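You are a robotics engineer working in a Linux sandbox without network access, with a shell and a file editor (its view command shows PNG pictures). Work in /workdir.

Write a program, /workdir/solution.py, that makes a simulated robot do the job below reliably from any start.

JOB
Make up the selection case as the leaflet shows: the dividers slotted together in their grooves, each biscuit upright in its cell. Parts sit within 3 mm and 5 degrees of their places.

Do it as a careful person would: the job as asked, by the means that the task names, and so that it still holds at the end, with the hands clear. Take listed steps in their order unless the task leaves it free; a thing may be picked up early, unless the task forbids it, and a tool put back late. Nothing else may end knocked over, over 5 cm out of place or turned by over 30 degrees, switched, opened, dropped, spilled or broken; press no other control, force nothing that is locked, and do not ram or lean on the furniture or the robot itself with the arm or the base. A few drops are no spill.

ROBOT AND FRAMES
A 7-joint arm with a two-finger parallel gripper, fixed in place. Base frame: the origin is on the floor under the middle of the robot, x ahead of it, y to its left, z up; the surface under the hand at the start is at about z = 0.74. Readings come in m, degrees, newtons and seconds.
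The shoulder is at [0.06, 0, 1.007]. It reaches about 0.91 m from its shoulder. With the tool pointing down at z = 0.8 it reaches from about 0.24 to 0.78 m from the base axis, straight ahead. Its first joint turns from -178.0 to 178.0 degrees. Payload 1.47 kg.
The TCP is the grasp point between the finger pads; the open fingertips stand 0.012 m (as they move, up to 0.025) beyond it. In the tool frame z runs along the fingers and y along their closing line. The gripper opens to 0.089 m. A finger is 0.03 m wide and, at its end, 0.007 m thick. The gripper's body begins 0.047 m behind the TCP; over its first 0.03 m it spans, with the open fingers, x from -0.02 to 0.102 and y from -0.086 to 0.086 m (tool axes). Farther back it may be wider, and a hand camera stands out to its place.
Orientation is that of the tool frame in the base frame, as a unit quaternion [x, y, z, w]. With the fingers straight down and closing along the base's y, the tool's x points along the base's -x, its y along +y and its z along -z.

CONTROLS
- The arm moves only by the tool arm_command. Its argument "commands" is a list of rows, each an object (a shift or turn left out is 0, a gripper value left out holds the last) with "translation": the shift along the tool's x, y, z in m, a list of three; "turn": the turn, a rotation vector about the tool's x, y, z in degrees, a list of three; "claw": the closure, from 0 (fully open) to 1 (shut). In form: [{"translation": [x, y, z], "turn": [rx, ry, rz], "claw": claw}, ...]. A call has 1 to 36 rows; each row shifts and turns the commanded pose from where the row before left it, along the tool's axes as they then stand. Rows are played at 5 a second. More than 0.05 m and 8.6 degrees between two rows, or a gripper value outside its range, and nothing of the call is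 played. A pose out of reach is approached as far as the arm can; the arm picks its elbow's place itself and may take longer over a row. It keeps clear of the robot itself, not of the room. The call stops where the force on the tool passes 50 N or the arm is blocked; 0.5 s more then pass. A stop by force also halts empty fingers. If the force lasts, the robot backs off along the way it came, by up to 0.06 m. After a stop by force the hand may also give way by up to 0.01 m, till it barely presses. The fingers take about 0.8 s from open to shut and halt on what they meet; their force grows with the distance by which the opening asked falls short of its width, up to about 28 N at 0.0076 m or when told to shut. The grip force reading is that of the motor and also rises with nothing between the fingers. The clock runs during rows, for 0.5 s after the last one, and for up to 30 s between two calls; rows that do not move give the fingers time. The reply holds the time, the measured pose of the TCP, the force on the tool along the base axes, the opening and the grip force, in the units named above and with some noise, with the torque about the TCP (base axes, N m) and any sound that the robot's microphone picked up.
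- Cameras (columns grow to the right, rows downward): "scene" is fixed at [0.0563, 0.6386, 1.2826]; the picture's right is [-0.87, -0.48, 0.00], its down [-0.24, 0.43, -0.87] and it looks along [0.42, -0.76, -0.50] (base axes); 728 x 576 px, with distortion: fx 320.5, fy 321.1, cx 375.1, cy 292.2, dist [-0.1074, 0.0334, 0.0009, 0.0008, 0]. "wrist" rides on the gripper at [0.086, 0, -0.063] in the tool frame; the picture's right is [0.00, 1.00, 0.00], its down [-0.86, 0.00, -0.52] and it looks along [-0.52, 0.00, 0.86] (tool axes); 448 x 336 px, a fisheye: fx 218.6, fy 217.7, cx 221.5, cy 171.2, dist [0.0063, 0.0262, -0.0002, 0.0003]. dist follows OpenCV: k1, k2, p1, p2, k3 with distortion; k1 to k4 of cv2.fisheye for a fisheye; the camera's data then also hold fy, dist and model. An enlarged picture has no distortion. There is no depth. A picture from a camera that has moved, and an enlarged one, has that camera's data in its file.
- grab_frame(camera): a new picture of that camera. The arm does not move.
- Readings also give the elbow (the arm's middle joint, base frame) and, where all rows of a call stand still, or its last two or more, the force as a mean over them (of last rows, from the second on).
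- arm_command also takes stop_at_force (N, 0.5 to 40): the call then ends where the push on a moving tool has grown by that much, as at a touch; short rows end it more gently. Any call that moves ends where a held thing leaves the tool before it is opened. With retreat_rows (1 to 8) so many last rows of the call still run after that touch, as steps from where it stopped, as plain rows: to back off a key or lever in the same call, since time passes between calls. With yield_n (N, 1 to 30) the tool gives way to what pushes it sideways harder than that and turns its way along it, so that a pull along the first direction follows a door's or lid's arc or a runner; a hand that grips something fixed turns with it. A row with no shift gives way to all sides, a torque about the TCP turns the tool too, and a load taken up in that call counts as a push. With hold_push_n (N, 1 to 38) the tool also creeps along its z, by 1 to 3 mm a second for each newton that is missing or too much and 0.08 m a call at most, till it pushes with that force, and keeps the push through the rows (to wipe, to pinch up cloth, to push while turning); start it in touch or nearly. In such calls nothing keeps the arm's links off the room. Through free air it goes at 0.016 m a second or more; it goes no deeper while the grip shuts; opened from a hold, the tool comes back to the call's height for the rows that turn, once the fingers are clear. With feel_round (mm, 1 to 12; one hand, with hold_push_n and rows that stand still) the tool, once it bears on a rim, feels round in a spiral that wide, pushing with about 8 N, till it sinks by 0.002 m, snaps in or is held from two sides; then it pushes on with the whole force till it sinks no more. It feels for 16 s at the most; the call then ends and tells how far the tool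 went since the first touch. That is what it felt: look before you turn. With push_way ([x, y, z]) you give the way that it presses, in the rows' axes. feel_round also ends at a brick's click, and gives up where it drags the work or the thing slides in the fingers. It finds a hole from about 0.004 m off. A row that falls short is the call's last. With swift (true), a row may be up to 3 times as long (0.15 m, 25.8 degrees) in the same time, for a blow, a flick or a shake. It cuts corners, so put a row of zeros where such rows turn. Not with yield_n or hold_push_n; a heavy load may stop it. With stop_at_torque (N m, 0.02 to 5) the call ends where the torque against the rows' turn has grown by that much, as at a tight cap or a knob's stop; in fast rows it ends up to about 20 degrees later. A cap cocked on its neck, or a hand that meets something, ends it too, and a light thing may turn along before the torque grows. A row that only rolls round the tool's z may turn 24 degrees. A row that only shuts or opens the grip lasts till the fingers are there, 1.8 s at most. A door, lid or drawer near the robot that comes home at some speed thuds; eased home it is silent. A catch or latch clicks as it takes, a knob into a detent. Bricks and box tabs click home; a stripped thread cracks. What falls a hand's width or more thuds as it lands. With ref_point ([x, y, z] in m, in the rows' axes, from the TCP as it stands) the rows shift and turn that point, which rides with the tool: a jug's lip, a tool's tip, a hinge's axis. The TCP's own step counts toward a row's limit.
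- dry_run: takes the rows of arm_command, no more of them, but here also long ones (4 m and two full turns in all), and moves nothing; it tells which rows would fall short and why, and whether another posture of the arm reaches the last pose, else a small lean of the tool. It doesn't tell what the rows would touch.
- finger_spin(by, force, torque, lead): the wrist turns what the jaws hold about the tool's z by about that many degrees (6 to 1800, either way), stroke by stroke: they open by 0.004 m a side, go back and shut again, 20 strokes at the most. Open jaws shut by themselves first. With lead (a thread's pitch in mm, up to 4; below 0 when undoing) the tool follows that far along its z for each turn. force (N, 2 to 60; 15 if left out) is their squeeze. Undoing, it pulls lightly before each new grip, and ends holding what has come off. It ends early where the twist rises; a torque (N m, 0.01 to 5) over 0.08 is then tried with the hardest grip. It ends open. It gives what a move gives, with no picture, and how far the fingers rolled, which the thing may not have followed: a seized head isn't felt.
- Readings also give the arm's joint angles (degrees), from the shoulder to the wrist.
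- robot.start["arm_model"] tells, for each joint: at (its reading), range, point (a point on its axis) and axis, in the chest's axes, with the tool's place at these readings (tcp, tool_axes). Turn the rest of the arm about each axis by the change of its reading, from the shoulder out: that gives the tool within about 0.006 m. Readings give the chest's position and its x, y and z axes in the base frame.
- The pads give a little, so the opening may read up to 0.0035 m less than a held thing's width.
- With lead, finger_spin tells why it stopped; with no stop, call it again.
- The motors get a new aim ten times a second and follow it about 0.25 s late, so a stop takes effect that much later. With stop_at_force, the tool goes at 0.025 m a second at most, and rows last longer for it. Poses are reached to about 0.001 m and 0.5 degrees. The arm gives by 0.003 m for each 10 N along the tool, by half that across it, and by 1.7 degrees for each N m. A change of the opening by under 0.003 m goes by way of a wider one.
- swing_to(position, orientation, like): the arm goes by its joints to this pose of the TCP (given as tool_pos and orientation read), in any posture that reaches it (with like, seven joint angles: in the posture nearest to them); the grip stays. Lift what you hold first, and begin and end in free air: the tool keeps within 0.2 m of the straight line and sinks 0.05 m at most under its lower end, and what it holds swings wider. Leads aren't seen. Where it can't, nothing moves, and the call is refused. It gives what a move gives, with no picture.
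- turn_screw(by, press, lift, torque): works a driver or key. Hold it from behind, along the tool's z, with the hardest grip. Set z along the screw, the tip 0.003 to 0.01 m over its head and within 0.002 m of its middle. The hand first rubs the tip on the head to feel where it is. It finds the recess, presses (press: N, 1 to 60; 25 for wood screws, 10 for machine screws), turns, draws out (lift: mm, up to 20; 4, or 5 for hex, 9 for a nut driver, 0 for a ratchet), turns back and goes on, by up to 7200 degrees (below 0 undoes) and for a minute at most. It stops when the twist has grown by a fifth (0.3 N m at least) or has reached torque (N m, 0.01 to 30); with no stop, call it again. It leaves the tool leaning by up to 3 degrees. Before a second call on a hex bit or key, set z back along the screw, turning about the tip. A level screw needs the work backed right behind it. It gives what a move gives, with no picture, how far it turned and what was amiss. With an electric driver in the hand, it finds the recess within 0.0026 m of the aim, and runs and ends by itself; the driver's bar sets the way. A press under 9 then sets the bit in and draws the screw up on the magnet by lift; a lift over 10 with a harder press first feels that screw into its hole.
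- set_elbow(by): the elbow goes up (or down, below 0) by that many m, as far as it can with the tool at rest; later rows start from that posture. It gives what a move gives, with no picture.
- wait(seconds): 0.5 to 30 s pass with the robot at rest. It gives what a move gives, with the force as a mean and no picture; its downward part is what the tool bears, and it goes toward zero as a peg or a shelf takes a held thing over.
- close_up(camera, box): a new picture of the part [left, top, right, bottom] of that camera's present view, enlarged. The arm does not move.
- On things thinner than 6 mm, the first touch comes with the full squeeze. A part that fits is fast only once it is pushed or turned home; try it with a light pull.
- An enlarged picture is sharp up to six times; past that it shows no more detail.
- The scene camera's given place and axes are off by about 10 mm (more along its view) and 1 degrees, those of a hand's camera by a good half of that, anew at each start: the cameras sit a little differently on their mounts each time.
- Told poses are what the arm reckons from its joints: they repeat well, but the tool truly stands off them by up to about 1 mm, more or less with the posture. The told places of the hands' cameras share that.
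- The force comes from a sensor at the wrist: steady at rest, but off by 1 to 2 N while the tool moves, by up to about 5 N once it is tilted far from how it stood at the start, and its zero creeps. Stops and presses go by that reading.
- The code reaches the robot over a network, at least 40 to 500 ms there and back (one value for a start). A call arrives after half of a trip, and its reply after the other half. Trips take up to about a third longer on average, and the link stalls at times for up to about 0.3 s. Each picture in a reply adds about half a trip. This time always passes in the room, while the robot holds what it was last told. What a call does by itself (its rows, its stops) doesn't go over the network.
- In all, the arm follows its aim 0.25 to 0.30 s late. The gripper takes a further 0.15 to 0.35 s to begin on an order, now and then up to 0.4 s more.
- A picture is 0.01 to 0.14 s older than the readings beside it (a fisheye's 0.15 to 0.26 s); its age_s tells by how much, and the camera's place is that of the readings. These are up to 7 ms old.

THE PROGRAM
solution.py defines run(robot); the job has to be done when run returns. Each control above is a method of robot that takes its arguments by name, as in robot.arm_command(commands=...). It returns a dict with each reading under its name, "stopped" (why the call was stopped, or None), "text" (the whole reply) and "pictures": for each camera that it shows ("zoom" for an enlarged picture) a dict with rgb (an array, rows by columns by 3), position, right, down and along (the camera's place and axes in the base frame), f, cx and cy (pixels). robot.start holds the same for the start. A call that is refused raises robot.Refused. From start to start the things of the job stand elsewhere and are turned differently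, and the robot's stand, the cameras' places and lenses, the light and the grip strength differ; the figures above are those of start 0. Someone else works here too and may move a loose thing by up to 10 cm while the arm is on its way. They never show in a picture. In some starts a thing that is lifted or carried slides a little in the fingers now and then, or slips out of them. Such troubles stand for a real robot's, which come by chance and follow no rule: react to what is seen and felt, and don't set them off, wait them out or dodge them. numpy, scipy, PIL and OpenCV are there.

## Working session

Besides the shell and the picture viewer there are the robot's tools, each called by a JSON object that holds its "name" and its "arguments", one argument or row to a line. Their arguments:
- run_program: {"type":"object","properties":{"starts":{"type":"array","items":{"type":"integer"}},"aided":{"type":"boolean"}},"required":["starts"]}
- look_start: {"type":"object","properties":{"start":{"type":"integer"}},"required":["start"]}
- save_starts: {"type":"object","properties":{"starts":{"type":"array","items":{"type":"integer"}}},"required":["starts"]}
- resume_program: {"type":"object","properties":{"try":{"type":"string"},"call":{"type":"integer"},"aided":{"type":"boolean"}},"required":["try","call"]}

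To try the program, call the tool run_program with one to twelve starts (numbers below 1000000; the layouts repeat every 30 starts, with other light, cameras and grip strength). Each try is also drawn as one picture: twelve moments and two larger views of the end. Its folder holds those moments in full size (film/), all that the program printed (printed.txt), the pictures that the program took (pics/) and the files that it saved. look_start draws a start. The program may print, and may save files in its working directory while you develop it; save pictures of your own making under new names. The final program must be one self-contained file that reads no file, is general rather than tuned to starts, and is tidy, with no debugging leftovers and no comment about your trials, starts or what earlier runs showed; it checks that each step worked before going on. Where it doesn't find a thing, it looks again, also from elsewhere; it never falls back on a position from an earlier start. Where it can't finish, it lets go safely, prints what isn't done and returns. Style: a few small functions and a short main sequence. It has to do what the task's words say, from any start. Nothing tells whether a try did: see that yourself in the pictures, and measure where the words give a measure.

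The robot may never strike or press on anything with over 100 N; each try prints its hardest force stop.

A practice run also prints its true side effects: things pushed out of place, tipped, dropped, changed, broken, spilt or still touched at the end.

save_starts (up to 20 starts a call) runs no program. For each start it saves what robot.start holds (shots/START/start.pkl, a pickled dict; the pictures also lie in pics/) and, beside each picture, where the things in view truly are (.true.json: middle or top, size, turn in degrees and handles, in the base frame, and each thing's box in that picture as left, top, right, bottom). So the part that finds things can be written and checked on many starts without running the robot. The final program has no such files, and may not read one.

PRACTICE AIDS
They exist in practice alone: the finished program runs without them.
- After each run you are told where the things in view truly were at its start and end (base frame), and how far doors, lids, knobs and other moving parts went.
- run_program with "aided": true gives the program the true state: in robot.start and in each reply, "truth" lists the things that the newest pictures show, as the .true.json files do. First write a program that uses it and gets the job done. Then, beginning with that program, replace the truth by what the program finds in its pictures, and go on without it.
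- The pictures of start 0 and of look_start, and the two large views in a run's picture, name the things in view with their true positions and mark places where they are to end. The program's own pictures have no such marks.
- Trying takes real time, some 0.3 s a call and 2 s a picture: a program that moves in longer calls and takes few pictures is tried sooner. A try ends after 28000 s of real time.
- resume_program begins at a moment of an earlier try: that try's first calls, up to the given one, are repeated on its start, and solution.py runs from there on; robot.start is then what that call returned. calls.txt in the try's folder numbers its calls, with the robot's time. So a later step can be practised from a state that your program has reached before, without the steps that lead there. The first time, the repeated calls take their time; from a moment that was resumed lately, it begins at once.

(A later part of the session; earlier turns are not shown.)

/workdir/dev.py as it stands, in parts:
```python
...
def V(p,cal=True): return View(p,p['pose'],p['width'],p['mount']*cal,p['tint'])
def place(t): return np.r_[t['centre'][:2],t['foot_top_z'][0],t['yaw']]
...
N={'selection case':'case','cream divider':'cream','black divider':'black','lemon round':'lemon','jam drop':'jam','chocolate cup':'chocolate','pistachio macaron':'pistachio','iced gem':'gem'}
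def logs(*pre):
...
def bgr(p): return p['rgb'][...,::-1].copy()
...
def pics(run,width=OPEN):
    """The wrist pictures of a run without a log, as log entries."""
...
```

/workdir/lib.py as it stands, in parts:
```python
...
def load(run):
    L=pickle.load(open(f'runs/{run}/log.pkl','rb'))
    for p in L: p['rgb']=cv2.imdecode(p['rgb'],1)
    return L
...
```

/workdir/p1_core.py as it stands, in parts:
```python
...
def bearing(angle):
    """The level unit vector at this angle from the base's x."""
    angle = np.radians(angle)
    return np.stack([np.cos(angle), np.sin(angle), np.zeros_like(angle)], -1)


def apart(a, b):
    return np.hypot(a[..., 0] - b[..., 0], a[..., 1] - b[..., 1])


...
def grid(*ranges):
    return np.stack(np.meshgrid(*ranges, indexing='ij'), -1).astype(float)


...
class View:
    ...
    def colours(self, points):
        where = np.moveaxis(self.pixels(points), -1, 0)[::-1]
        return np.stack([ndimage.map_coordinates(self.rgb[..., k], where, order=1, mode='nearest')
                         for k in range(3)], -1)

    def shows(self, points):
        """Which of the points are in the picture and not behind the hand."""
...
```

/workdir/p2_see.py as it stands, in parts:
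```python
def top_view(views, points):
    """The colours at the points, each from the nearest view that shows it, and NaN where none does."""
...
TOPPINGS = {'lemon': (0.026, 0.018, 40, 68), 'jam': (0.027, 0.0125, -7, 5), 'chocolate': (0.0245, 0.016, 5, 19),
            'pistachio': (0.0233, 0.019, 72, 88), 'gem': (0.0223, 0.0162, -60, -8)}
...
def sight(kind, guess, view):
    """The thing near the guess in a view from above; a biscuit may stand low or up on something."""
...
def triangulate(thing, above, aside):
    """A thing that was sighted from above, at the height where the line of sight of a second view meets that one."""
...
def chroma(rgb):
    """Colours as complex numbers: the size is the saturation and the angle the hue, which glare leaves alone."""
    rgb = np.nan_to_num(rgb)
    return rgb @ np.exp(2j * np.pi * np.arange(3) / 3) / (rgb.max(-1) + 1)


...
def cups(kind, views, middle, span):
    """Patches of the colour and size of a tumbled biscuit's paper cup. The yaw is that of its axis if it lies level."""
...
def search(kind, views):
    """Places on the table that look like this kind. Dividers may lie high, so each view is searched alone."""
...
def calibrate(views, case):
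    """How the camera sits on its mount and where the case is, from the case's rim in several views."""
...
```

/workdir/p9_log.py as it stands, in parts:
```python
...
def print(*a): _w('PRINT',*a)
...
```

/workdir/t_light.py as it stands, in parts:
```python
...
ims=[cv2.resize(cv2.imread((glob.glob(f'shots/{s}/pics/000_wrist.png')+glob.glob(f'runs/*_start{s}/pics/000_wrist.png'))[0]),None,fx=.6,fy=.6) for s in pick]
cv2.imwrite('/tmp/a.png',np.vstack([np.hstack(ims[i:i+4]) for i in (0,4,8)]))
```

{"name": "run_program", "arguments": {
  "starts": [6000,6001,6002,6003,6004,6005,6006,6007,6008,6009]
}}

```text
start 6000: the program ran to its end; ended at 552 s after 349 calls; force stops 0; side effects: none; picture: runs/052_start6000/film.png
truly, at the start (base frame, m): selection case middle [0.597, 0.047, 0.755], turned -98.0 degrees; cream divider middle [0.568, 0.287, 0.76], turned -66.0 degrees; cream divider middle [0.605, 0.303, 0.76], turned -66.0 degrees; black divider middle [0.641, 0.319, 0.76], turned -66.0 degrees; black divider middle [0.678, 0.335, 0.76], turned -66.0 degrees; iced gem middle [0.652, -0.277, 0.757], turned 69.0 degrees; chocolate cup middle [0.36, 0.091, 0.754], turned -144.0 degrees; pistachio macaron middle [0.786, -0.192, 0.754], turned 39.0 degrees; jam drop middle [0.329, -0.243, 0.754], turned 66.0 degrees; lemon round middle [0.82, -0.29, 0.754], turned -80.0 degrees; jam drop middle [0.529, -0.131, 0.757], turned -56.0 degrees; pistachio macaron middle [0.687, -0.13, 0.757], turned -33.0 degrees; chocolate cup middle [0.402, -0.166, 0.754], turned 4.0 degrees; iced gem middle [0.412, -0.012, 0.754], turned 157.0 degrees; divider rack middle [0.623, 0.311, 0.748], turned -66.0 degrees; fuse cap middle [0.528, 0.461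, 0.751], turned 90.0 degrees
truly, at the end (base frame, m): selection case middle [0.598, 0.047, 0.755], turned -98.0 degrees; cream divider middle [0.567, 0.051, 0.758], turned -98.0 degrees; cream divider middle [0.628, 0.043, 0.758], turned -98.0 degrees; black divider middle [0.602, 0.077, 0.758], turned -8.0 degrees; black divider middle [0.593, 0.016, 0.758], turned -8.0 degrees; iced gem middle [0.545, 0.116, 0.759], turned 62.0 degrees; chocolate cup middle [0.66, 0.038, 0.759], turned -153.0 degrees; pistachio macaron middle [0.668, 0.1, 0.759], turned 112.0 degrees; jam drop middle [0.589, -0.013, 0.759], turned 58.0 degrees; lemon round middle [0.597, 0.046, 0.759], turned -87.0 degrees; jam drop middle [0.606, 0.108, 0.759], turned -64.0 degrees; pistachio macaron middle [0.529, -0.006, 0.759], turned -41.0 degrees; chocolate cup middle [0.537, 0.055, 0.759], turned -3.0 degrees; iced gem middle [0.652, -0.024, 0.759], turned 149.0 degrees; baking tray middle [0.593, -0.202, 0.744], turned -90.0 degrees
The selection case is made up.

start 6001: the program ran to its end; ended at 601 s after 400 calls; force stops 0; side effects: none; picture: runs/052_start6001/film.png
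truly, at the start (base frame, m): selection case middle [0.594, 0.262, 0.755], turned -94.0 degrees; cream divider middle [0.533, 0.494, 0.76], turned -97.0 degrees; cream divider middle [0.572, 0.489, 0.76], turned -97.0 degrees; black divider middle [0.612, 0.484, 0.76], turned -97.0 degrees; black divider middle [0.652, 0.48, 0.76], turned -97.0 degrees; iced gem middle [0.428, 0.309, 0.754], turned 7.0 degrees; chocolate cup middle [0.356, 0.217, 0.754], turned -145.0 degrees; pistachio macaron middle [0.508, 0.075, 0.757], turned 169.0 degrees; jam drop middle [0.587, -0.146, 0.754], turned -158.0 degrees; lemon round middle [0.729, -0.124, 0.754], turned 49.0 degrees; jam drop middle [0.374, 0.059, 0.754], turned -135.0 degrees; pistachio macaron middle [0.764, -0.036, 0.754], turned 180.0 degrees; chocolate cup middle [0.434, -0.073, 0.754], turned -74.0 degrees; iced gem middle [0.607, 0.052, 0.757], turned 152.0 degrees; baking tray middle [0.593, -0.002, 0.744], turned -90.0 degrees
truly, at the end (base frame, m): selection case middle [0.593, 0.262, 0.755], turned -94.0 degrees; cream divider middle [0.562, 0.264, 0.758], turned -94.0 degrees; cream divider middle [0.624, 0.26, 0.758], turned -94.0 degrees; black divider middle [0.591, 0.232, 0.758], turned 176.0 degrees; black divider middle [0.595, 0.293, 0.758], turned 176.0 degrees; iced gem middle [0.652, 0.196, 0.759], turned 4.0 degrees; chocolate cup middle [0.655, 0.258, 0.759], turned -149.0 degrees; pistachio macaron middle [0.526, 0.206, 0.765], turned 174.0 degrees; jam drop middle [0.596, 0.323, 0.759], turned -163.0 degrees; lemon round middle [0.593, 0.262, 0.759], turned 45.0 degrees; jam drop middle [0.589, 0.2, 0.759], turned -139.0 degrees; pistachio macaron middle [0.659, 0.32, 0.759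], turned -165.0 degrees; chocolate cup middle [0.531, 0.266, 0.759], turned -80.0 degrees; iced gem middle [0.535, 0.328, 0.759], turned 143.0 degrees; baking tray middle [0.593, -0.002, 0.744], turned -90.0 degrees
pistachio biscuit for place (-1, 1): stopped in row 5: the held thing left the tool; the commanded pose is now the measured one
gem biscuit for place (1, 1): the fingers did not get hold of it
The selection case is made up.

start 6002: the program ran to its end; ended at 731 s after 444 calls; force stops 0; side effects: none; picture: runs/052_start6002/film.png
truly, at the start (base frame, m): selection case middle [0.611, 0.048, 0.755], turned -77.0 degrees; cream divider middle [0.566, 0.282, 0.76], turned -85.0 degrees; cream divider middle [0.605, 0.286, 0.76], turned -85.0 degrees; black divider middle [0.645, 0.289, 0.76], turned -85.0 degrees; black divider middle [0.685, 0.293, 0.76], turned -85.0 degrees; iced gem middle [0.369, -0.186, 0.754], turned -41.0 degrees; chocolate cup middle [0.398, -0.309, 0.754], turned -53.0 degrees; pistachio macaron middle [0.536, -0.273, 0.757], turned 110.0 degrees; jam drop middle [0.416, -0.095, 0.754], turned 74.0 degrees; lemon round middle [0.63, -0.284, 0.757], turned -7.0 degrees; jam drop middle [0.856, -0.208, 0.754], turned 109.0 degrees; pistachio macaron middle [0.428, 0.125, 0.754], turned -31.0 degrees; chocolate cup middle [0.443, 0.034, 0.754], turned 13.0 degrees; iced gem middle [0.596, -0.198, 0.757], turned 102.0 degrees; baking tray middle [0.593, -0.202, 0.744], turned -90.0 degrees
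truly, at the end (base frame, m): selection case middle [0.61, 0.048, 0.755], turned -78.0 degrees; cream divider middle [0.58, 0.042, 0.758], turned -78.0 degrees; cream divider middle [0.641, 0.055, 0.758], turned -78.0 degrees; black divider middle [0.617, 0.018, 0.758], turned -167.0 degrees; black divider middle [0.603, 0.079, 0.758], turned -167.0 degrees; iced gem middle [0.684, 0.001, 0.759], turned -27.0 degrees; chocolate cup middle [0.671, 0.062, 0.759], turned -42.0 degrees; pistachio macaron middle [0.658, 0.122, 0.759], turned 117.0 degrees; jam drop middle [0.596, 0.109, 0.759], turned 88.0 degrees; lemon round middle [0.609, 0.049, 0.759], turned 67.0 degrees; jam drop middle [0.624, -0.012, 0.759], turned 171.0 degrees; pistachio macaron middle [0.562, -0.025, 0.759], turned -20.0 degrees; chocolate cup middle [0.549, 0.035, 0.759], turned 24.0 degrees; iced gem middle [0.536, 0.096, 0.759], turned 115.0 degrees; baking tray middle [0.593, -0.202, 0.744], turned -90.0 degrees; selection leaflet middle [0.848, 0.055, 0.873], turned -90.0 degrees
cream divider for place (0, -0.5): stopped in row 7: the held thing left the tool; the commanded pose is now the measured one
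The selection case is made up.

start 6003: the program ran to its end; ended at 612 s after 366 calls; force stops 0; side effects: none; picture: runs/052_start6003/film.png
truly, at the start (base frame, m): selection case middle [0.52, 0.055, 0.755], turned -79.0 degrees; cream divider middle [0.585, 0.308, 0.76], turned -103.0 degrees; cream divider middle [0.624, 0.299, 0.76], turned -103.0 degrees; black divider middle [0.663, 0.29, 0.76], turned -103.0 degrees; black divider middle [0.702, 0.281, 0.76], turned -103.0 degrees; iced gem middle [0.594, -0.185, 0.757], turned 3.0 degrees; chocolate cup middle [0.52, -0.132, 0.757], turned 127.0 degrees; pistachio macaron middle [0.671, -0.114, 0.757], turned -133.0 degrees; jam drop middle [0.804, -0.248, 0.754], turned -8.0 degrees; lemon round middle [0.546, -0.256, 0.757], turned -115.0 degrees; jam drop middle [0.689, -0.026, 0.754], turned -131.0 degrees; pistachio macaron middle [0.575, -0.338, 0.754], turned 118.0 degrees; chocolate cup middle [0.365, -0.284, 0.754], turned 36.0 degrees; iced gem middle [0.397, -0.108, 0.754], turned 75.0 degrees
truly, at the end (base frame, m): selection case middle [0.521, 0.055, 0.755], turned -80.0 degrees; cream divider middle [0.49, 0.049, 0.758], turned -80.0 degrees; cream divider middle [0.551, 0.061, 0.758], turned -80.0 degrees; black divider middle [0.526, 0.025, 0.758], turned -170.0 degrees; black divider middle [0.515, 0.085, 0.758], turned -170.0 degrees; iced gem middle [0.45, 0.104, 0.759], turned 14.0 degrees; chocolate cup middle [0.46, 0.044, 0.759], turned 135.0 degrees; pistachio macaron middle [0.471, -0.019, 0.759], turned -122.0 degrees; jam drop middle [0.509, 0.117, 0.759], turned -67.0 degrees; lemon round middle [0.521, 0.054, 0.759], turned -48.0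 degrees; jam drop middle [0.532, -0.007, 0.759], turned -112.0 degrees; pistachio macaron middle [0.57, 0.127, 0.759], turned 132.0 degrees; chocolate cup middle [0.582, 0.066, 0.759], turned 46.0 degrees; iced gem middle [0.594, 0.005, 0.759], turned 66.0 degrees; baking tray middle [0.593, -0.202, 0.744], turned -90.0 degrees; selection leaflet middle [0.869, 0.041, 0.873], turned -88.0 degrees
The selection case is made up.

start 6004: the program ran to its end; ended at 471 s after 330 calls; force stops 0; side effects: none; picture: runs/052_start6004/film.png
truly, at the start (base frame, m): selection case middle [0.583, 0.085, 0.755], turned -89.0 degrees; cream divider middle [0.523, 0.304, 0.76], turned -60.0 degrees; cream divider middle [0.558, 0.324, 0.76], turned -60.0 degrees; black divider middle [0.593, 0.344, 0.76], turned -60.0 degrees; black divider middle [0.627, 0.364, 0.76], turned -60.0 degrees; iced gem middle [0.581, -0.158, 0.757], turned 78.0 degrees; chocolate cup middle [0.349, -0.233, 0.754], turned 18.0 degrees; pistachio macaron middle [0.649, -0.211, 0.757], turned 101.0 degrees; jam drop middle [0.57, -0.24, 0.757], turned 124.0 degrees; lemon round middle [0.764, -0.16, 0.754], turned 139.0 degrees; jam drop middle [0.383, 0.074, 0.754], turned 130.0 degrees; pistachio macaron middle [0.753, -0.279, 0.754], turned -117.0 degrees; chocolate cup middle [0.4, -0.012, 0.754], turned 108.0 degrees; iced gem middle [0.511, -0.17, 0.757], turned -15.0 degrees; baking tray middle [0.593, -0.152, 0.744], turned -90.0 degrees; divider rack middle [0.575, 0.334, 0.748], turned -60.0 degrees
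truly, at the end (base frame, m): selection case middle [0.582, 0.084, 0.755], turned -89.0 degrees; cream divider middle [0.551, 0.083, 0.758], turned -89.0 degrees; cream divider middle [0.614, 0.085, 0.758], turned -89.0 degrees; black divider middle [0.582, 0.115, 0.758], turned 1.0 degrees; black divider middle [0.583, 0.053, 0.758], turned 2.0 degrees; iced gem middle [0.52, 0.145, 0.759], turned 80.0 degrees; chocolate cup middle [0.645, 0.085, 0.759], turned 19.0 degrees; pistachio macaron middle [0.522, 0.019, 0.759], turned 102.0 degrees; jam drop middle [0.581, 0.145, 0.759], turned 125.0 degrees; lemon round middle [0.582, 0.084, 0.759], turned -141.0 degrees; jam drop middle [0.585, 0.021, 0.759], turned 128.0 degrees; pistachio macaron middle [0.642, 0.148, 0.759], turned -34.0 degrees; chocolate cup middle [0.521, 0.083, 0.759], turned 108.0 degrees; iced gem middle [0.645, 0.022, 0.759], turned -12.0 degrees; baking tray middle [0.593, -0.152, 0.744], turned -90.0 degrees; selection leaflet middle [0.846, 0.111, 0.873], turned -89.0 degrees
The selection case is made up.

start 6005: the program ran to its end; ended at 598 s after 380 calls; force stops 0; side effects: none; picture: runs/052_start6005/film.png
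truly, at the start (base frame, m): selection case middle [0.596, 0.208, 0.755], turned -90.0 degrees; cream divider middle [0.468, 0.462, 0.76], turned -97.0 degrees; cream divider middle [0.508, 0.457, 0.76], turned -97.0 degrees; black divider middle [0.548, 0.453, 0.76], turned -97.0 degrees; black divider middle [0.588, 0.448, 0.76], turned -97.0 degrees; iced gem middle [0.439, 0.187, 0.754], turned 117.0 degrees; chocolate cup middle [0.331, 0.026, 0.754], turned 0.0 degrees; pistachio macaron middle [0.852, -0.17, 0.754], turned -107.0 degrees; jam drop middle [0.563, -0.135, 0.757], turned -44.0 degrees; lemon round middle [0.69, -0.106, 0.757], turned -84.0 degrees; jam drop middle [0.363, 0.123, 0.754], turned 131.0 degrees; pistachio macaron middle [0.669, 0.03, 0.757], turned 11.0 degrees; chocolate cup middle [0.521, -0.009, 0.757], turned 5.0 degrees; iced gem middle [0.419, -0.05, 0.754], turned 12.0 degrees; baking tray middle [0.594, -0.045, 0.744], turned -90.0 degrees
truly, at the end (base frame, m): selection case middle [0.598, 0.208, 0.755], turned -90.0 degrees; cream divider middle [0.566, 0.208, 0.758], turned -90.0 degrees; cream divider middle [0.629, 0.208, 0.758], turned -90.0 degrees; black divider middle [0.597, 0.239, 0.758], turned 180.0 degrees; black divider middle [0.597, 0.177, 0.758], turned 180.0 degrees; iced gem middle [0.535, 0.27, 0.759], turned 119.0 degrees; chocolate cup middle [0.66, 0.209, 0.759], turned 0.0 degrees; pistachio macaron middle [0.66, 0.27, 0.759], turned -34.0 degrees; jam drop middle [0.598, 0.271, 0.759], turned -4.0 degrees; lemon round middle [0.596, 0.208, 0.759], turned -82.0 degrees; jam drop middle [0.597, 0.146, 0.759], turned 128.0 degrees; pistachio macaron middle [0.537, 0.146, 0.759], turned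 11.0 degrees; chocolate cup middle [0.536, 0.208, 0.759], turned 6.0 degrees; iced gem middle [0.661, 0.146, 0.759], turned 12.0 degrees; baking tray middle [0.594, -0.045, 0.744], turned -90.0 degrees
jam biscuit for place (1, 0): stopped in row 10: the held thing left the tool; the commanded pose is now the measured one
The selection case is made up.

start 6006: the program ran to its end; ended at 697 s after 367 calls; force stops 0; side effects: none; picture: runs/052_start6006/film.png
truly, at the start (base frame, m): selection case middle [0.504, 0.156, 0.755], turned -90.0 degrees; cream divider middle [0.552, 0.373, 0.76], turned -71.0 degrees; cream divider middle [0.589, 0.386, 0.76], turned -71.0 degrees; black divider middle [0.627, 0.399, 0.76], turned -71.0 degrees; black divider middle [0.665, 0.412, 0.76], turned -71.0 degrees; iced gem middle [0.86, -0.156, 0.754], turned 12.0 degrees; chocolate cup middle [0.676, 0.221, 0.754], turned 126.0 degrees; pistachio macaron middle [0.672, -0.164, 0.757], turned 44.0 degrees; jam drop middle [0.532, -0.108, 0.757], turned -142.0 degrees; lemon round middle [0.777, -0.128, 0.754], turned 124.0 degrees; jam drop middle [0.406, -0.119, 0.754], turned -163.0 degrees; pistachio macaron middle [0.431, -0.216, 0.754], turned -114.0 degrees; chocolate cup middle [0.614, -0.236, 0.754], turned 159.0 degrees; iced gem middle [0.396, -0.047, 0.754], turned -14.0 degrees; divider rack middle [0.608, 0.393, 0.748], turned -71.0 degrees; fuse cap middle [0.528, 0.561, 0.751], turned 90.0 degrees
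truly, at the end (base frame, m): selection case middle [0.505, 0.156, 0.755], turned -90.0 degrees; cream divider middle [0.474, 0.156, 0.758], turned -90.0 degrees; cream divider middle [0.536, 0.156, 0.758], turned -90.0 degrees; black divider middle [0.505, 0.125, 0.758], turned 0.0 degrees; black divider middle [0.505, 0.188, 0.758], turned 180.0 degrees; iced gem middle [0.568, 0.095, 0.759], turned 13.0 degrees; chocolate cup middle [0.442, 0.158, 0.759], turned 125.0 degrees; pistachio macaron middle [0.443, 0.095, 0.759], turned 47.0 degrees; jam drop middle [0.505, 0.219, 0.759], turned -144.0 degrees; lemon round middle [0.505, 0.157, 0.759], turned 81.0 degrees; jam drop middle [0.506, 0.096, 0.759], turned -165.0 degrees; pistachio macaron middle [0.567, 0.219, 0.759], turned -114.0 degrees; chocolate cup middle [0.567, 0.156, 0.759], turned 159.0 degrees; iced gem middle [0.443, 0.219, 0.759], turned -12.0 degrees; baking tray middle [0.593, -0.102, 0.744], turned -90.0 degrees
pistachio biscuit for place (-1, 1): stopped in row 8: the held thing left the tool; the commanded pose is now the measured one
The selection case is made up.

start 6007: the program ran to its end; ended at 627 s after 426 calls; force stops 0; side effects: none; picture: runs/052_start6007/film.png
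truly, at the start (base frame, m): selection case middle [0.63, 0.256, 0.755], turned -87.0 degrees; cream divider middle [0.422, 0.475, 0.76], turned -70.0 degrees; cream divider middle [0.459, 0.489, 0.76], turned -70.0 degrees; black divider middle [0.497, 0.503, 0.76], turned -70.0 degrees; black divider middle [0.534, 0.517, 0.76], turned -70.0 degrees; iced gem middle [0.527, 0.069, 0.757], turned 131.0 degrees; chocolate cup middle [0.343, 0.076, 0.754], turned 148.0 degrees; pistachio macaron middle [0.59, 0.002, 0.757], turned -96.0 degrees; jam drop middle [0.561, -0.077, 0.757], turned -151.0 degrees; lemon round middle [0.809, -0.048, 0.754], turned 48.0 degrees; jam drop middle [0.407, -0.049, 0.754], turned -66.0 degrees; pistachio macaron middle [0.38, 0.184, 0.754], turned 172.0 degrees; chocolate cup middle [0.604, 0.062, 0.757], turned 90.0 degrees; iced gem middle [0.657, -0.038, 0.757], turned -99.0 degrees; divider rack middle [0.478, 0.496, 0.748], turned -70.0 degrees; fuse cap middle [0.528, 0.661, 0.751], turned 90.0 degrees
truly, at the end (base frame, m): selection case middle [0.629, 0.256, 0.755], turned -87.0 degrees; cream divider middle [0.597, 0.255, 0.758], turned -87.0 degrees; cream divider middle [0.66, 0.258, 0.758], turned -87.0 degrees; black divider middle [0.63, 0.225, 0.758], turned -177.0 degrees; black divider middle [0.627, 0.287, 0.758], turned 3.0 degrees; iced gem middle [0.564, 0.314, 0.759], turned 133.0 degrees; chocolate cup middle [0.691, 0.259, 0.759], turned 150.0 degrees; pistachio macaron middle [0.57, 0.19, 0.759], turned -94.0 degrees; jam drop middle [0.626, 0.317, 0.759], turned -146.0 degrees; lemon round middle [0.628, 0.256, 0.759], turned 121.0 degrees; jam drop middle [0.632, 0.194, 0.759], turned -63.0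 degrees; pistachio macaron middle [0.687, 0.321, 0.759], turned 170.0 degrees; chocolate cup middle [0.567, 0.253, 0.759], turned 93.0 degrees; iced gem middle [0.694, 0.196, 0.759], turned -98.0 degrees; baking tray middle [0.593, -0.002, 0.744], turned -90.0 degrees
black divider for place (-0.5, 0): stopped in row 7: the held thing left the tool; the commanded pose is now the measured one
jam biscuit for place (-1, 0): the fingers did not get hold of it
pistachio biscuit for place (1, -1): stopped in row 5: the held thing left the tool; the commanded pose is now the measured one
The selection case is made up.

start 6008: the program ran to its end; ended at 621 s after 335 calls; force stops 0; side effects: none; picture: runs/052_start6008/film.png
truly, at the start (base frame, m): selection case middle [0.499, 0.166, 0.755], turned -1.0 degrees; cream divider middle [0.572, 0.399, 0.76], turned -87.0 degrees; cream divider middle [0.612, 0.401, 0.76], turned -87.0 degrees; black divider middle [0.652, 0.402, 0.76], turned -87.0 degrees; black divider middle [0.692, 0.404, 0.76], turned -87.0 degrees; iced gem middle [0.361, -0.14, 0.754], turned 45.0 degrees; chocolate cup middle [0.576, -0.174, 0.757], turned -10.0 degrees; pistachio macaron middle [0.668, -0.053, 0.757], turned -175.0 degrees; jam drop middle [0.642, -0.179, 0.757], turned -66.0 degrees; lemon round middle [0.766, -0.235, 0.754], turned -168.0 degrees; jam drop middle [0.676, 0.105, 0.754], turned 20.0 degrees; pistachio macaron middle [0.552, -0.107, 0.757], turned 165.0 degrees; chocolate cup middle [0.44, -0.203, 0.754], turned 61.0 degrees; iced gem middle [0.817, -0.169, 0.754], turned -87.0 degrees; baking tray middle [0.593, -0.102, 0.744], turned -90.0 degrees
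truly, at the end (base frame, m): selection case middle [0.498, 0.166, 0.755], turned -1.0 degrees; cream divider middle [0.499, 0.196, 0.758], turned -1.0 degrees; cream divider middle [0.498, 0.134, 0.758], turned -1.0 degrees; black divider middle [0.467, 0.166, 0.758], turned -91.0 degrees; black divider middle [0.53, 0.165, 0.758], turned -91.0 degrees; iced gem middle [0.436, 0.105, 0.759], turned 45.0 degrees; chocolate cup middle [0.5, 0.228, 0.759], turned -12.0 degrees; pistachio macaron middle [0.559, 0.103, 0.759], turned -176.0 degrees; jam drop middle [0.561, 0.165, 0.759], turned -68.0 degrees; lemon round middle [0.499, 0.166, 0.759], turned -100.0 degrees; jam drop middle [0.436, 0.166, 0.759], turned 18.0 degrees; pistachio macaron middle [0.437, 0.229, 0.759], turned 166.0 degrees; chocolate cup middle [0.498, 0.103, 0.759], turned 58.0 degrees; iced gem middle [0.563, 0.227, 0.759], turned -148.0 degrees; baking tray middle [0.593, -0.102, 0.744], turned -90.0 degrees
The selection case is made up.

start 6009: the program ran to its end; ended at 557 s after 364 calls; force stops 0; side effects: none; picture: runs/052_start6009/film.png
truly, at the start (base frame, m): selection case middle [0.596, 0.163, 0.755], turned -96.0 degrees; cream divider middle [0.497, 0.385, 0.76], turned -80.0 degrees; cream divider middle [0.537, 0.391, 0.76], turned -80.0 degrees; black divider middle [0.576, 0.398, 0.76], turned -80.0 degrees; black divider middle [0.616, 0.405, 0.76], turned -80.0 degrees; iced gem middle [0.592, -0.176, 0.757], turned 99.0 degrees; chocolate cup middle [0.314, -0.107, 0.754], turned 136.0 degrees; pistachio macaron middle [0.533, -0.183, 0.757], turned 80.0 degrees; jam drop middle [0.762, -0.122, 0.754], turned 81.0 degrees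; lemon round middle [0.87, -0.127, 0.754], turned -36.0 degrees; jam drop middle [0.408, 0.099, 0.754], turned -31.0 degrees; pistachio macaron middle [0.566, -0.08, 0.757], turned 44.0 degrees; chocolate cup middle [0.382, -0.001, 0.754], turned 41.0 degrees; iced gem middle [0.666, -0.032, 0.757], turned 26.0 degrees; baking tray middle [0.593, -0.102, 0.744], turned -90.0 degrees
truly, at the end (base frame, m): selection case middle [0.597, 0.163, 0.755], turned -96.0 degrees; cream divider middle [0.565, 0.166, 0.758], turned -96.0 degrees; cream divider middle [0.628, 0.16, 0.758], turned -96.0 degrees; black divider middle [0.6, 0.194, 0.758], turned -6.0 degrees; black divider middle [0.594, 0.133, 0.758], turned -6.0 degrees; iced gem middle [0.541, 0.23, 0.759], turned 88.0 degrees; chocolate cup middle [0.658, 0.157, 0.759], turned 131.0 degrees; pistachio macaron middle [0.529, 0.109, 0.759], turned 118.0 degrees; jam drop middle [0.59, 0.101, 0.759], turned 74.0 degrees; lemon round middle [0.596, 0.164, 0.759], turned 7.0 degrees; jam drop middle [0.602, 0.225, 0.759], turned -38.0 degrees; pistachio macaron middle [0.665, 0.219, 0.759], turned 38.0 degrees; chocolate cup middle [0.536, 0.169, 0.759], turned 34.0 degrees; iced gem middle [0.652, 0.094, 0.759], turned 21.0 degrees; baking tray middle [0.593, -0.102, 0.744], turned -90.0 degrees
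gem biscuit for place (1, 1): the fingers did not get hold of it
The selection case is made up.
```

```bash
cd /workdir && tail -8 dev.py; ls runs/052_start6001/pics | wc -l; ls runs/052_start6001/pics | tail -4; grep -n "left the tool" runs/052_start6001/calls.txt | cut -c1-200; sed -n '1,3p' runs/052_start6001/calls.txt | cut -c1-200; grep -c grab runs/052_start6001/calls.txt
```

```text
    for f in sorted(glob.glob(f'runs/{run}/pics/*wrist.png'),key=lambda f:int(f.split('/')[-1].split('_')[0]))[1:]:
        p=json.load(open(f[:-3]+'json')); p['rgb']=cv2.imread(f)[...,::-1].copy()
        T=Rotation.from_matrix(np.stack([p[k] for k in ('right','down','along')],1)@C.T)
        h,r,pi=(T*Rotation.from_matrix(FINGERS_DOWN)).as_euler('ZXY',degrees=True)
        p.update(pose=np.r_[p['position']-T.apply(CAMERA_ON_HAND),h,-pi,r],width=width,mount=np.zeros(6),tint=np.ones(3)); out.append(p)
    rgb=np.concatenate([p['rgb'][20:200,60:330].reshape(-1,3) for p in out[:4]])+1.0
    for p in out: p['tint']=np.median(rgb/rgb[:,1:2],axis=0)
    return out
220
445_wrist.json
445_wrist.png
447_wrist.json
447_wrist.png
1 2.7 s swing_to
2 5.0 s arm_command
3 5.0 s grab_frame
108
```

```bash
cd /workdir && cat > t_p.py <<'E'
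from dev import *
import glob
r=sys.argv[1]; L=pics(r); F=sorted(int(f.split('/')[-1].split('_')[0]) for f in glob.glob(f'runs/{r}/pics/*wrist.png'))[1:]
if len(sys.argv)==2 or sys.argv[2].startswith('list'):
    for i,p in enumerate(L):
        if i>=int(sys.argv[2][4:]): print(i,F[i],(p['pose']*[1e3,1e3,1e3,1,1,1]).round().astype(int)[:5],end=' | ')
else:
    ims=[]
    for i in map(int,sys.argv[2].split(',')):
        im=bgr(L[i]); cv2.putText(im,str(i),(5,20),0,0.6,(0,0,255),2); ims.append(im)
    while len(ims)%3: ims.append(ims[0]*0)
    cv2.imwrite('/tmp/a.png',np.vstack([np.hstack(ims[i:i+3]) for i in range(0,len(ims),3)]))
E
python3 t_p.py 052_start6001 list60
```

```text
60 265 [508 144 842 -89   0] | 61 267 [508  75 828 -90   0] | 62 275 [534 275 847 -94   0] | 63 282 [ 600 -270 1022   90   15] | 64 284 [ 600  -49 1022   90   15] | 65 286 [ 600  170 1021   90   15] | 66 288 [ 599  390 1020   90   15] | 67 291 [523 128 850  86   0] | 68 294 [524 159 880  86   0] | 69 296 [520  99 880  86   0] | 70 298 [525 168 864  86   0] | 71 311 [523 134 850  86   0] | 72 313 [526 165 879  86   0] | 73 315 [521 104 879  86   0] | 74 317 [526 173 866  86   0] | 75 320 [ 721   29  842 -110    0] | 76 322 [ 763  -38  827 -110    0] | 77 331 [656 390 848 -94   0] | 78 333 [660 318 831 -94   0] | 79 340 [654 389 849 -94   0] | 80 342 [659 319 834 -94   0] | 81 346 [607 123 842 -90   0] | 82 348 [607  52 829 -90   0] | 83 357 [ 600 -269 1022   90   15] | 84 360 [ 601  -50 1022   90   15] | 85 362 [ 600  170 1022   90   15] | 86 364 [ 599  391 1021   90   15] | 87 366 [517  -2 845  90   0] | 88 368 [517  68 827  90   0] | 89 377 [532 256 847  86   0] | 90 379 [537 327 831  86   0] | 91 387 [532 257 850  86   0] | 92 389 [536 328 835  86   0] | 93 392 [429 239 843  90   0] | 94 394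 [429 309 828  90   0] | 95 403 [647 126 847  86   0] | 96 405 [652 196 832  86   0] | 97 412 [648 125 849  86   0] | 98 414 [652 196 836  86   0] | 99 417 [594 262 902  90   0] | 100 420 [594 262 901 -90   0] | 101 423 [533 274 850 -94   0] | 102 425 [530 244 879 -94   0] | 103 427 [525 174 865 -94   0] | 104 440 [532 275 849 -94   0] | 105 442 [527 204 835 -94   0] | 106 445 [531 244 879 -94   0] | 107 447 [526 174 865 -94   0] | 
```

```bash
cd /workdir && python3 t_p.py 052_start6001 67,70,71,74,101,103,104,106,107
```

```text
(no output)
```

View /tmp/a.png

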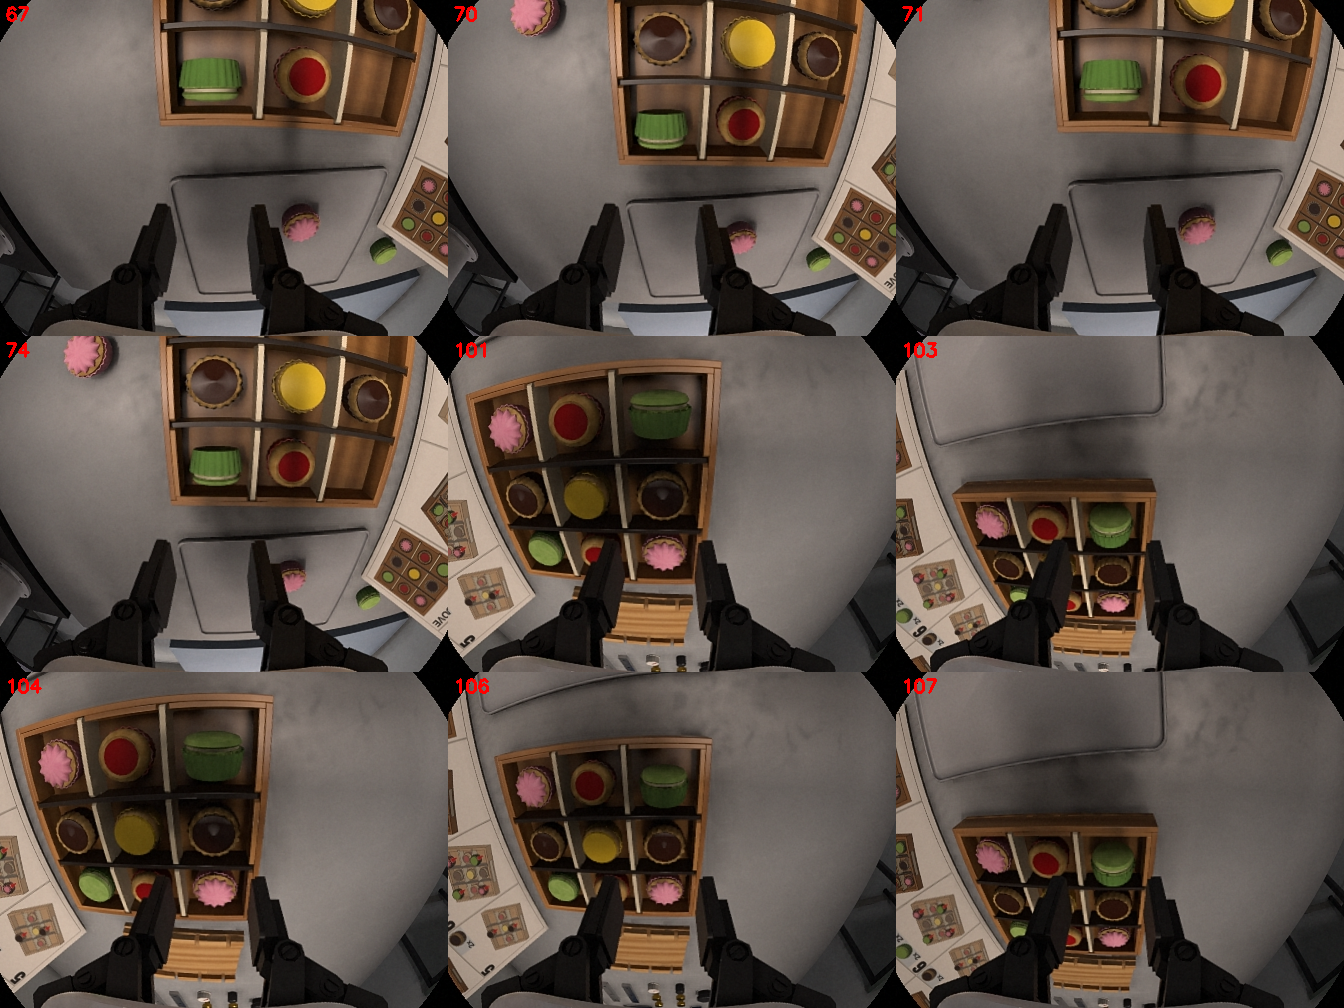

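```bash
cd /workdir && cat inj_bis.py inj_drop.py; cat > t_6001.py <<'E'
from dev import *
L=pics('052_start6001')
for p in L[:6]: p['width']=0.089
for p in L[6:]: p['width']=0.0425
mount,case=calibrate([V(p) for p in L[:6]],np.array([0.594,0.262,0.74,86.]))
for p in L: p['mount']=mount
pickle.dump(L,open('l6001.pkl','wb'))
def hue(kind,place,views):
    height, radius, low, high = TOPPINGS[kind]
    disc = np.multiply.outer(np.linspace(0.2, 0.6, 4) * radius, bearing(np.arange(0, 360, 20)))
    return np.angle(chroma(top_view(views, place[:3] + disc + height * Z)).mean(),deg=True).round(1)
g=np.array([0.526,0.204,0.746,0])
for i in (67,68,69,71,72,73,101,102,104,106):
    v=V(L[i]); t=sight('pistachio',g,v); c=next(cups('tumbled pistachio',[v],g,(0.05,0.05)),None)
    print(i,t.place*1e3,round(t.score,2),hue('pistachio',t.place,[v]),c and c.place)
for i,j in ((69,70),(73,74),(102,103),(104,105),(106,107)):
    t=triangulate(sight('pistachio',g,V(L[i])),V(L[i]),V(L[j])); print(i,j,t.place*1e3,round(t.score,2))
vs=[V(p) for p in L[63:67]]
print([(t.place.round(2),round(t.score,2),hue('pistachio',t.place,vs)) for t in search('pistachio',vs)[:3]]); print([t.place for t in search('tumbled pistachio',vs)])
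E
python3 t_6001.py
```

```text
_DROP=TOPPINGS; _SEED=1
_hook(_g,"approach",after=lambda r,*a:r and r.kind in TUMBLED and _w("  top_to_left CUP",_err(r)))
_rng=None; _play=Arm.play; _G['drop']=None; _G['dropped']=set()
def _after_grip(r,arm,opening):
    global _rng
    _rng=_rng or np.random.default_rng(int(arm.robot.start['pictures']['wrist']['rgb'].sum())+_SEED)
    p=_G.get('part')
    if _G['tag'].endswith('/pick') and arm.holding and p not in _G['dropped'] and p.kind in _DROP:
        _G['dropped'].add(p); _G['drop']=int(_rng.integers(2,14))
_hook(Arm,'grip',after=_after_grip)
def _play2(arm,rows,**o):
    k=_G['drop']
    if k is None: return _play(arm,rows,**o)
    if k>=len(rows)-2 and _G['tag'].endswith('/pick'):
        _G['drop']=k-(len(rows)-2); return _play(arm,rows,**o)
    k=min(k,len(rows)-1); _G['drop']=None; rows=[dict(r) for r in rows[:k+3]]; rows[k]['claw']=1-(arm.opening+0.007)/OPEN
    _play(arm,rows+[{},{}]); _play(arm,[{'claw':1-arm.asked/OPEN}]); arm.look()
    t=_true(_G['part'].kind,arm.pose); _w('DROPPED',k,t and (t['centre'],t['yaw'],t['tilt'],t['foot_top_z']))
    raise Trouble('injected drop')
Arm.play=_play2
67 [526. 204. 746.   0.] 0.0 91.1 [  0.53   0.2    0.75 -93.21]
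68 [525.6 208.6 770.    0. ] 0.05 87.6 [  0.52   0.2    0.75 -93.69]
69 [524.9 196.4 755.    0. ] 0.23 85.5 [  0.52   0.21   0.75 -92.44]
71 [526.8 199.9 746.    0. ] 0.16 87.5 [  0.53   0.21   0.75 -92.79]
72 [528.3 212.9 770.    0. ] 0.08 87.6 [  0.53   0.21   0.75 -94.57]
73 [527.9 200.4 755.    0. ] 0.16 85.1 [  0.53   0.21   0.75 -94.59]
101 [529.  202.3 746.    0. ] 0.15 85.1 [  0.53   0.21   0.75 -91.8 ]
102 [528.5 200.8 755.    0. ] 0.28 83.8 [  0.53   0.21   0.75 -91.76]
104 [527.3 207.3 746.    0. ] 0.18 85.8 [  0.53   0.22   0.75 -90.19]
106 [527.  204.8 755.    0. ] 0.27 83.4 [  0.53   0.22   0.75 -88.28]
69 70 [522.95 199.01 740.76   0.  ] 0.17
73 74 [527.1  203.33 740.12   0.  ] 0.17
102 103 [528.41 200.24 756.35   0.  ] 0.28
104 105 [526.71 204.14 757.58   0.  ] 0.14
106 107 [526.93 204.21 756.36   0.  ] 0.27
[(array([0.59, 0.26, 0.74, 0.  ]), np.float64(0.58), np.float64(49.0)), (array([ 0.76, -0.04,  0.74,  0.  ]), np.float64(0.49), np.float64(80.7)), (array([0.52, 0.2 , 0.74, 0.  ]), np.float64(0.44), np.float64(88.5))]
[array([  0.52,   0.2 ,   0.74, -94.16])]
```

```bash
cd /workdir && cat > mk_bis.py <<'E'
from dev import *
import glob,os
D=[];rng=np.random.default_rng(0)
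for f in sorted(glob.glob('runs/0[2-9]*/log.pkl')):
    r=f.split('/')[1]
    try: L=logs(r)[r]
    except Exception as e: continue
    for p in L:
        if 'approach' not in p.get('tag','') or 'width' not in p: continue
        v=None
        for t in p['truth']:
            k=N.get(t['name'])
            if k not in TOPPINGS: continue
            d=np.hypot(*(np.array(t['centre'][:2])-p['position'][:2]))
            if d<0.06 and (t['tilt']>8 or rng.random()<0.3):
                D.append(dict({q:p[q] for q in p if q!='truth'},kind=k,t=t,d=d,rgb=cv2.imencode('.png',p['rgb'])[1]))
pickle.dump(D,open('bis.pkl','wb'))
from collections import Counter
print(sorted(Counter((p['kind'],int(np.digitize(p['t']['tilt'],[8,60,130]))) for p in D).items()))
E
python3 mk_bis.py
```

```text
[(('chocolate', 0), 264), (('chocolate', 2), 24), (('chocolate', 3), 3), (('gem', 0), 193), (('gem', 1), 4), (('gem', 2), 6), (('gem', 3), 11), (('jam', 0), 180), (('jam', 1), 7), (('jam', 2), 16), (('jam', 3), 7), (('lemon', 0), 172), (('lemon', 2), 2), (('lemon', 3), 4), (('pistachio', 0), 169), (('pistachio', 1), 3), (('pistachio', 2), 14), (('pistachio', 3), 7)]
```

```bash
cd /workdir && cat > t_up.py <<'E'
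from dev import *
D=pickle.load(open('bis.pkl','rb'))
for p in D: p['rgb']=cv2.imdecode(p['rgb'],1)
L=pickle.load(open('l6001.pkl','rb'))
for i in (67,68,69,71,72,73,101,102,104,106): D.append(dict(L[i],kind='pistachio',run='6001',i=i,t=dict(centre=[0.526,0.204,0.765],tilt=90,foot_top_z=[0.746,0.785])))
R=[];ims=[]
for p in D:
    v=V(p); c=np.array(p['t']['centre']); g=np.r_[c[:2],min(p['t']['foot_top_z'][0],0.746),0]
    t=sight(p['kind'],g,v); p['thing']=t
    if p['t']['tilt']>8:
        pl=np.r_[c[:2],c[2]+0.01]+grid(*[np.arange(-.036,.036,.0008)]*2,[0])[:,:,0]
        im=np.clip(v.colours(pl),0,255).astype(np.uint8)[...,::-1].copy(); cv2.putText(im,'%d %.2f'%(p['t']['tilt'],t.score),(1,10),0,0.35,(255,255,255),1); ims.append((p['kind'],p['t']['tilt'],im))
pickle.dump(D,open('/tmp/bis2.pkl','wb'))
for k in TOPPINGS:
    u=np.array([p['thing'].score for p in D if p['kind']==k and p['t']['tilt']<=8]); b=sorted([(round(float(p['thing'].score),2),int(p['t']['tilt'])) for p in D if p['kind']==k and p['t']['tilt']>8],reverse=True)
    print(k,np.percentile(u,[0,1,3,10,50]),b[:6])
ims=[i[2] for i in sorted(ims,key=lambda i:i[:2])]
while len(ims)%14: ims.append(ims[0]*0)
cv2.imwrite('/tmp/a.png',np.vstack([np.hstack(ims[i:i+14]) for i in range(0,len(ims),14)]))
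E
python3 t_up.py
```

```text
lemon [0.   0.   0.   0.   0.46] [(0.5, 180), (0.45, 180), (0.38, 180), (0.28, 180), (0.15, 104), (0.13, 105)]
jam [0.   0.   0.   0.   0.41] [(0.52, 25), (0.46, 9), (0.38, 25), (0.37, 25), (0.36, 25), (0.34, 25)]
chocolate [0.   0.   0.   0.   0.59] [(0.17, 82), (0.16, 82), (0.0, 180), (0.0, 180), (0.0, 180), (0.0, 105)]
pistachio [0.   0.   0.   0.   0.42] [(0.44, 10), (0.44, 9), (0.37, 12), (0.28, 90), (0.27, 90), (0.23, 90)]
gem [0.   0.   0.   0.29 0.38] [(0.41, 180), (0.4, 180), (0.39, 180), (0.38, 180), (0.34, 180), (0.3, 22)]
```

View /tmp/a.png

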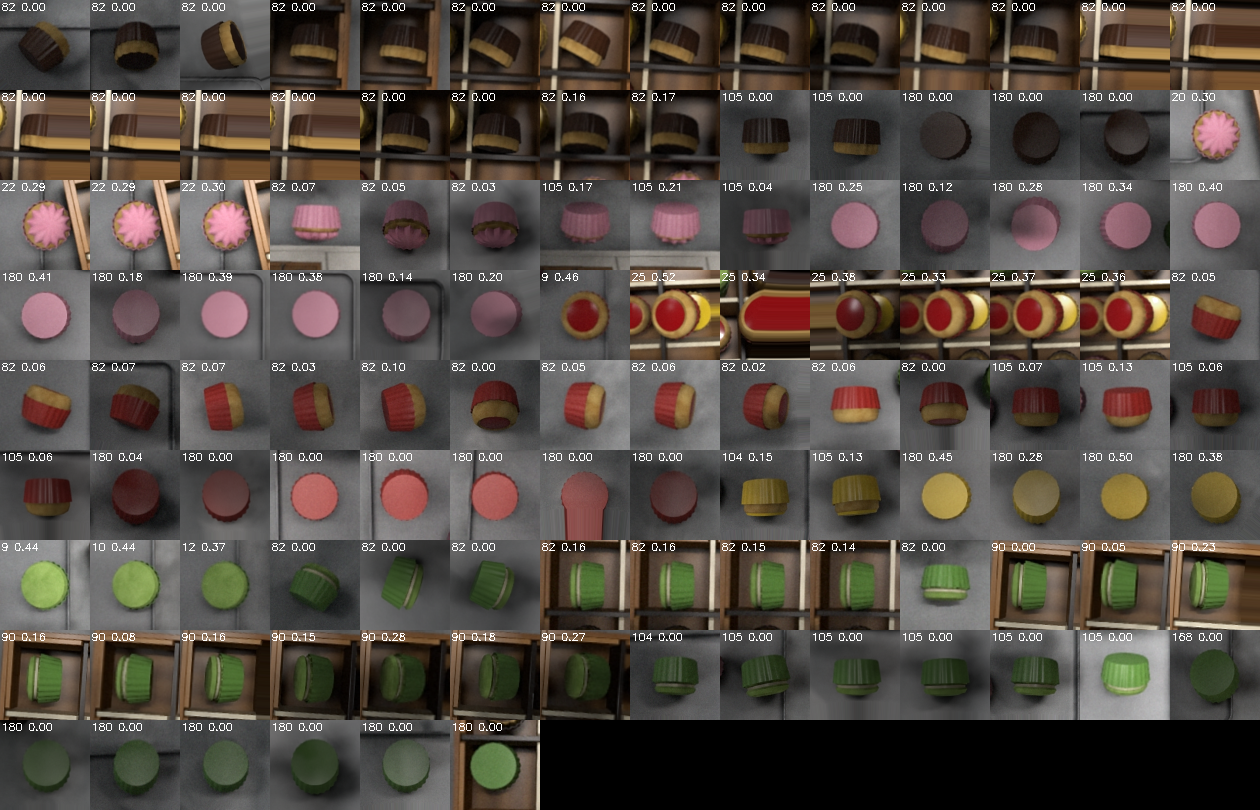

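```bash
cd /workdir && cat > mk_bis.py <<'E'
from dev import *
import glob,os
from multiprocessing import Pool
def pack(p): return dict({q:p[q] for q in p if q!='truth'},rgb=cv2.imencode('.png',p['rgb'])[1])
def sample(a,b,k,t):
    A,B=V(a),V(b); c=np.array(t['centre']); g=np.r_[c[:2],min(t['foot_top_z'][0],0.746),0]
    if not A.shows(c+0.012*Z+0.021*bearing(np.arange(0,360,30))).all(): return []
    s=sight(k,g,A); return [dict(a=pack(a),b=pack(b),kind=k,t=t,sight=tuple(s),tri=tuple(triangulate(s,A,B) if s.score>0.1 else s))]
def one(f):
    r=f.split('/')[1]; D=[]; rng=np.random.default_rng(len(r)+int(r.split('start')[1].split('_')[0]))
    try: L=logs(r)[r]
    except Exception as e: return []
    for a,b in zip(L,L[1:]):
        if 'approach' not in a.get('tag','') or 'approach' not in b.get('tag','') or 'width' not in a: continue
        for t in a['truth']:
            k=N.get(t['name'])
            if k not in TOPPINGS or a.get('part',[0])[0]!=k: continue
            d,e=(np.hypot(*(np.array(t['centre'][:2])-p['position'][:2])) for p in (a,b))
            if d<e-0.03 and apart(b['pose'],np.array(t['centre']))<0.045 and any(u['centre']==t['centre'] for u in b['truth']) and (t['tilt']>8 or r[:2]=='05' or rng.random()<0.25): D+=sample(a,b,k,t)
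    return D
if __name__=='__main__':
    with Pool(2) as P: D=sum(P.map(one,sorted(glob.glob('runs/0[2-9]*/log.pkl'))),[])
    L=pickle.load(open('l6001.pkl','rb'))
    for i,j in ((69,70),(71,74),(73,74),(101,105),(102,103),(104,105),(106,107)): D+=sample(dict(L[i],run='6001',i=i),L[j],'pistachio',dict(centre=[0.526,0.204,0.765],tilt=90,foot_top_z=[0.746,0.785]))
    pickle.dump(D,open('bis.pkl','wb'))
    from collections import Counter
    print(sorted(Counter((p['kind'],int(np.digitize(p['t']['tilt'],[8,60,130]))) for p in D).items()))
E
time python3 mk_bis.py; cat > t_up.py <<'E'
from dev import *
D=pickle.load(open('bis.pkl','rb')); rng=np.random.default_rng(1); rows=[]
for k in ('lemon','gem','pistachio'):
    U=[p for p in D if p['kind']==k and p['t']['tilt']<8]; B=sorted([p for p in D if p['kind']==k and p['t']['tilt']>60],key=lambda p:-p['tri'][2])[:10]
    ims=[]
    for p in [U[i] for i in rng.choice(len(U),30-len(B),replace=False)]+B:
        v=V(dict(p['b'],rgb=cv2.imdecode(p['b']['rgb'],1))); place=p['tri'][1]; x,y,_=v.eye-place[:3]
        front=0.019*bearing(np.degrees(np.arctan2(y,x))+np.arange(-60,60,1)); band=place[:3]+front+np.multiply.outer(np.arange(0.03,0.005,-0.00033),[Z])
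        im=np.clip(v.colours(band),0,255).astype(np.uint8)[...,::-1].copy(); cv2.putText(im,'%d %.2f'%(p['t']['tilt'],p['tri'][2]),(1,10),0,0.35,(255,255,255),1); im[15::15,:4]=255; im[:,-1]=0; ims.append(im)
    rows+=[np.hstack(ims[i:i+10]) for i in (0,10,20)]
cv2.imwrite('/tmp/a.png',np.vstack(rows))
for k in TOPPINGS: print(k,[np.percentile([p[q][2] for p in D if p['kind']==k and p['t']['tilt']<8],[0,1,3,10,50]) for q in ('sight','tri')])
E
python3 t_up.py
```

```text
[(('chocolate', 0), 165), (('gem', 0), 144), (('gem', 1), 4), (('gem', 2), 1), (('gem', 3), 7), (('jam', 0), 167), (('jam', 1), 2), (('lemon', 0), 71), (('lemon', 3), 4), (('pistachio', 0), 176), (('pistachio', 1), 3), (('pistachio', 2), 6)]
lemon [array([0.36, 0.36, 0.37, 0.42, 0.47]), array([0.37, 0.37, 0.38, 0.41, 0.46])]
jam [array([0.31, 0.34, 0.34, 0.36, 0.41]), array([0.26, 0.29, 0.3 , 0.33, 0.38])]
chocolate [array([0.41, 0.47, 0.49, 0.53, 0.62]), array([0.33, 0.36, 0.4 , 0.44, 0.54])]
pistachio [array([0.33, 0.34, 0.35, 0.38, 0.44]), array([0.28, 0.3 , 0.3 , 0.32, 0.37])]
gem [array([0.26, 0.31, 0.33, 0.34, 0.39]), array([0.26, 0.31, 0.31, 0.32, 0.35])]
real	0m52.426s
user	1m24.633s
sys	0m2.827s
```

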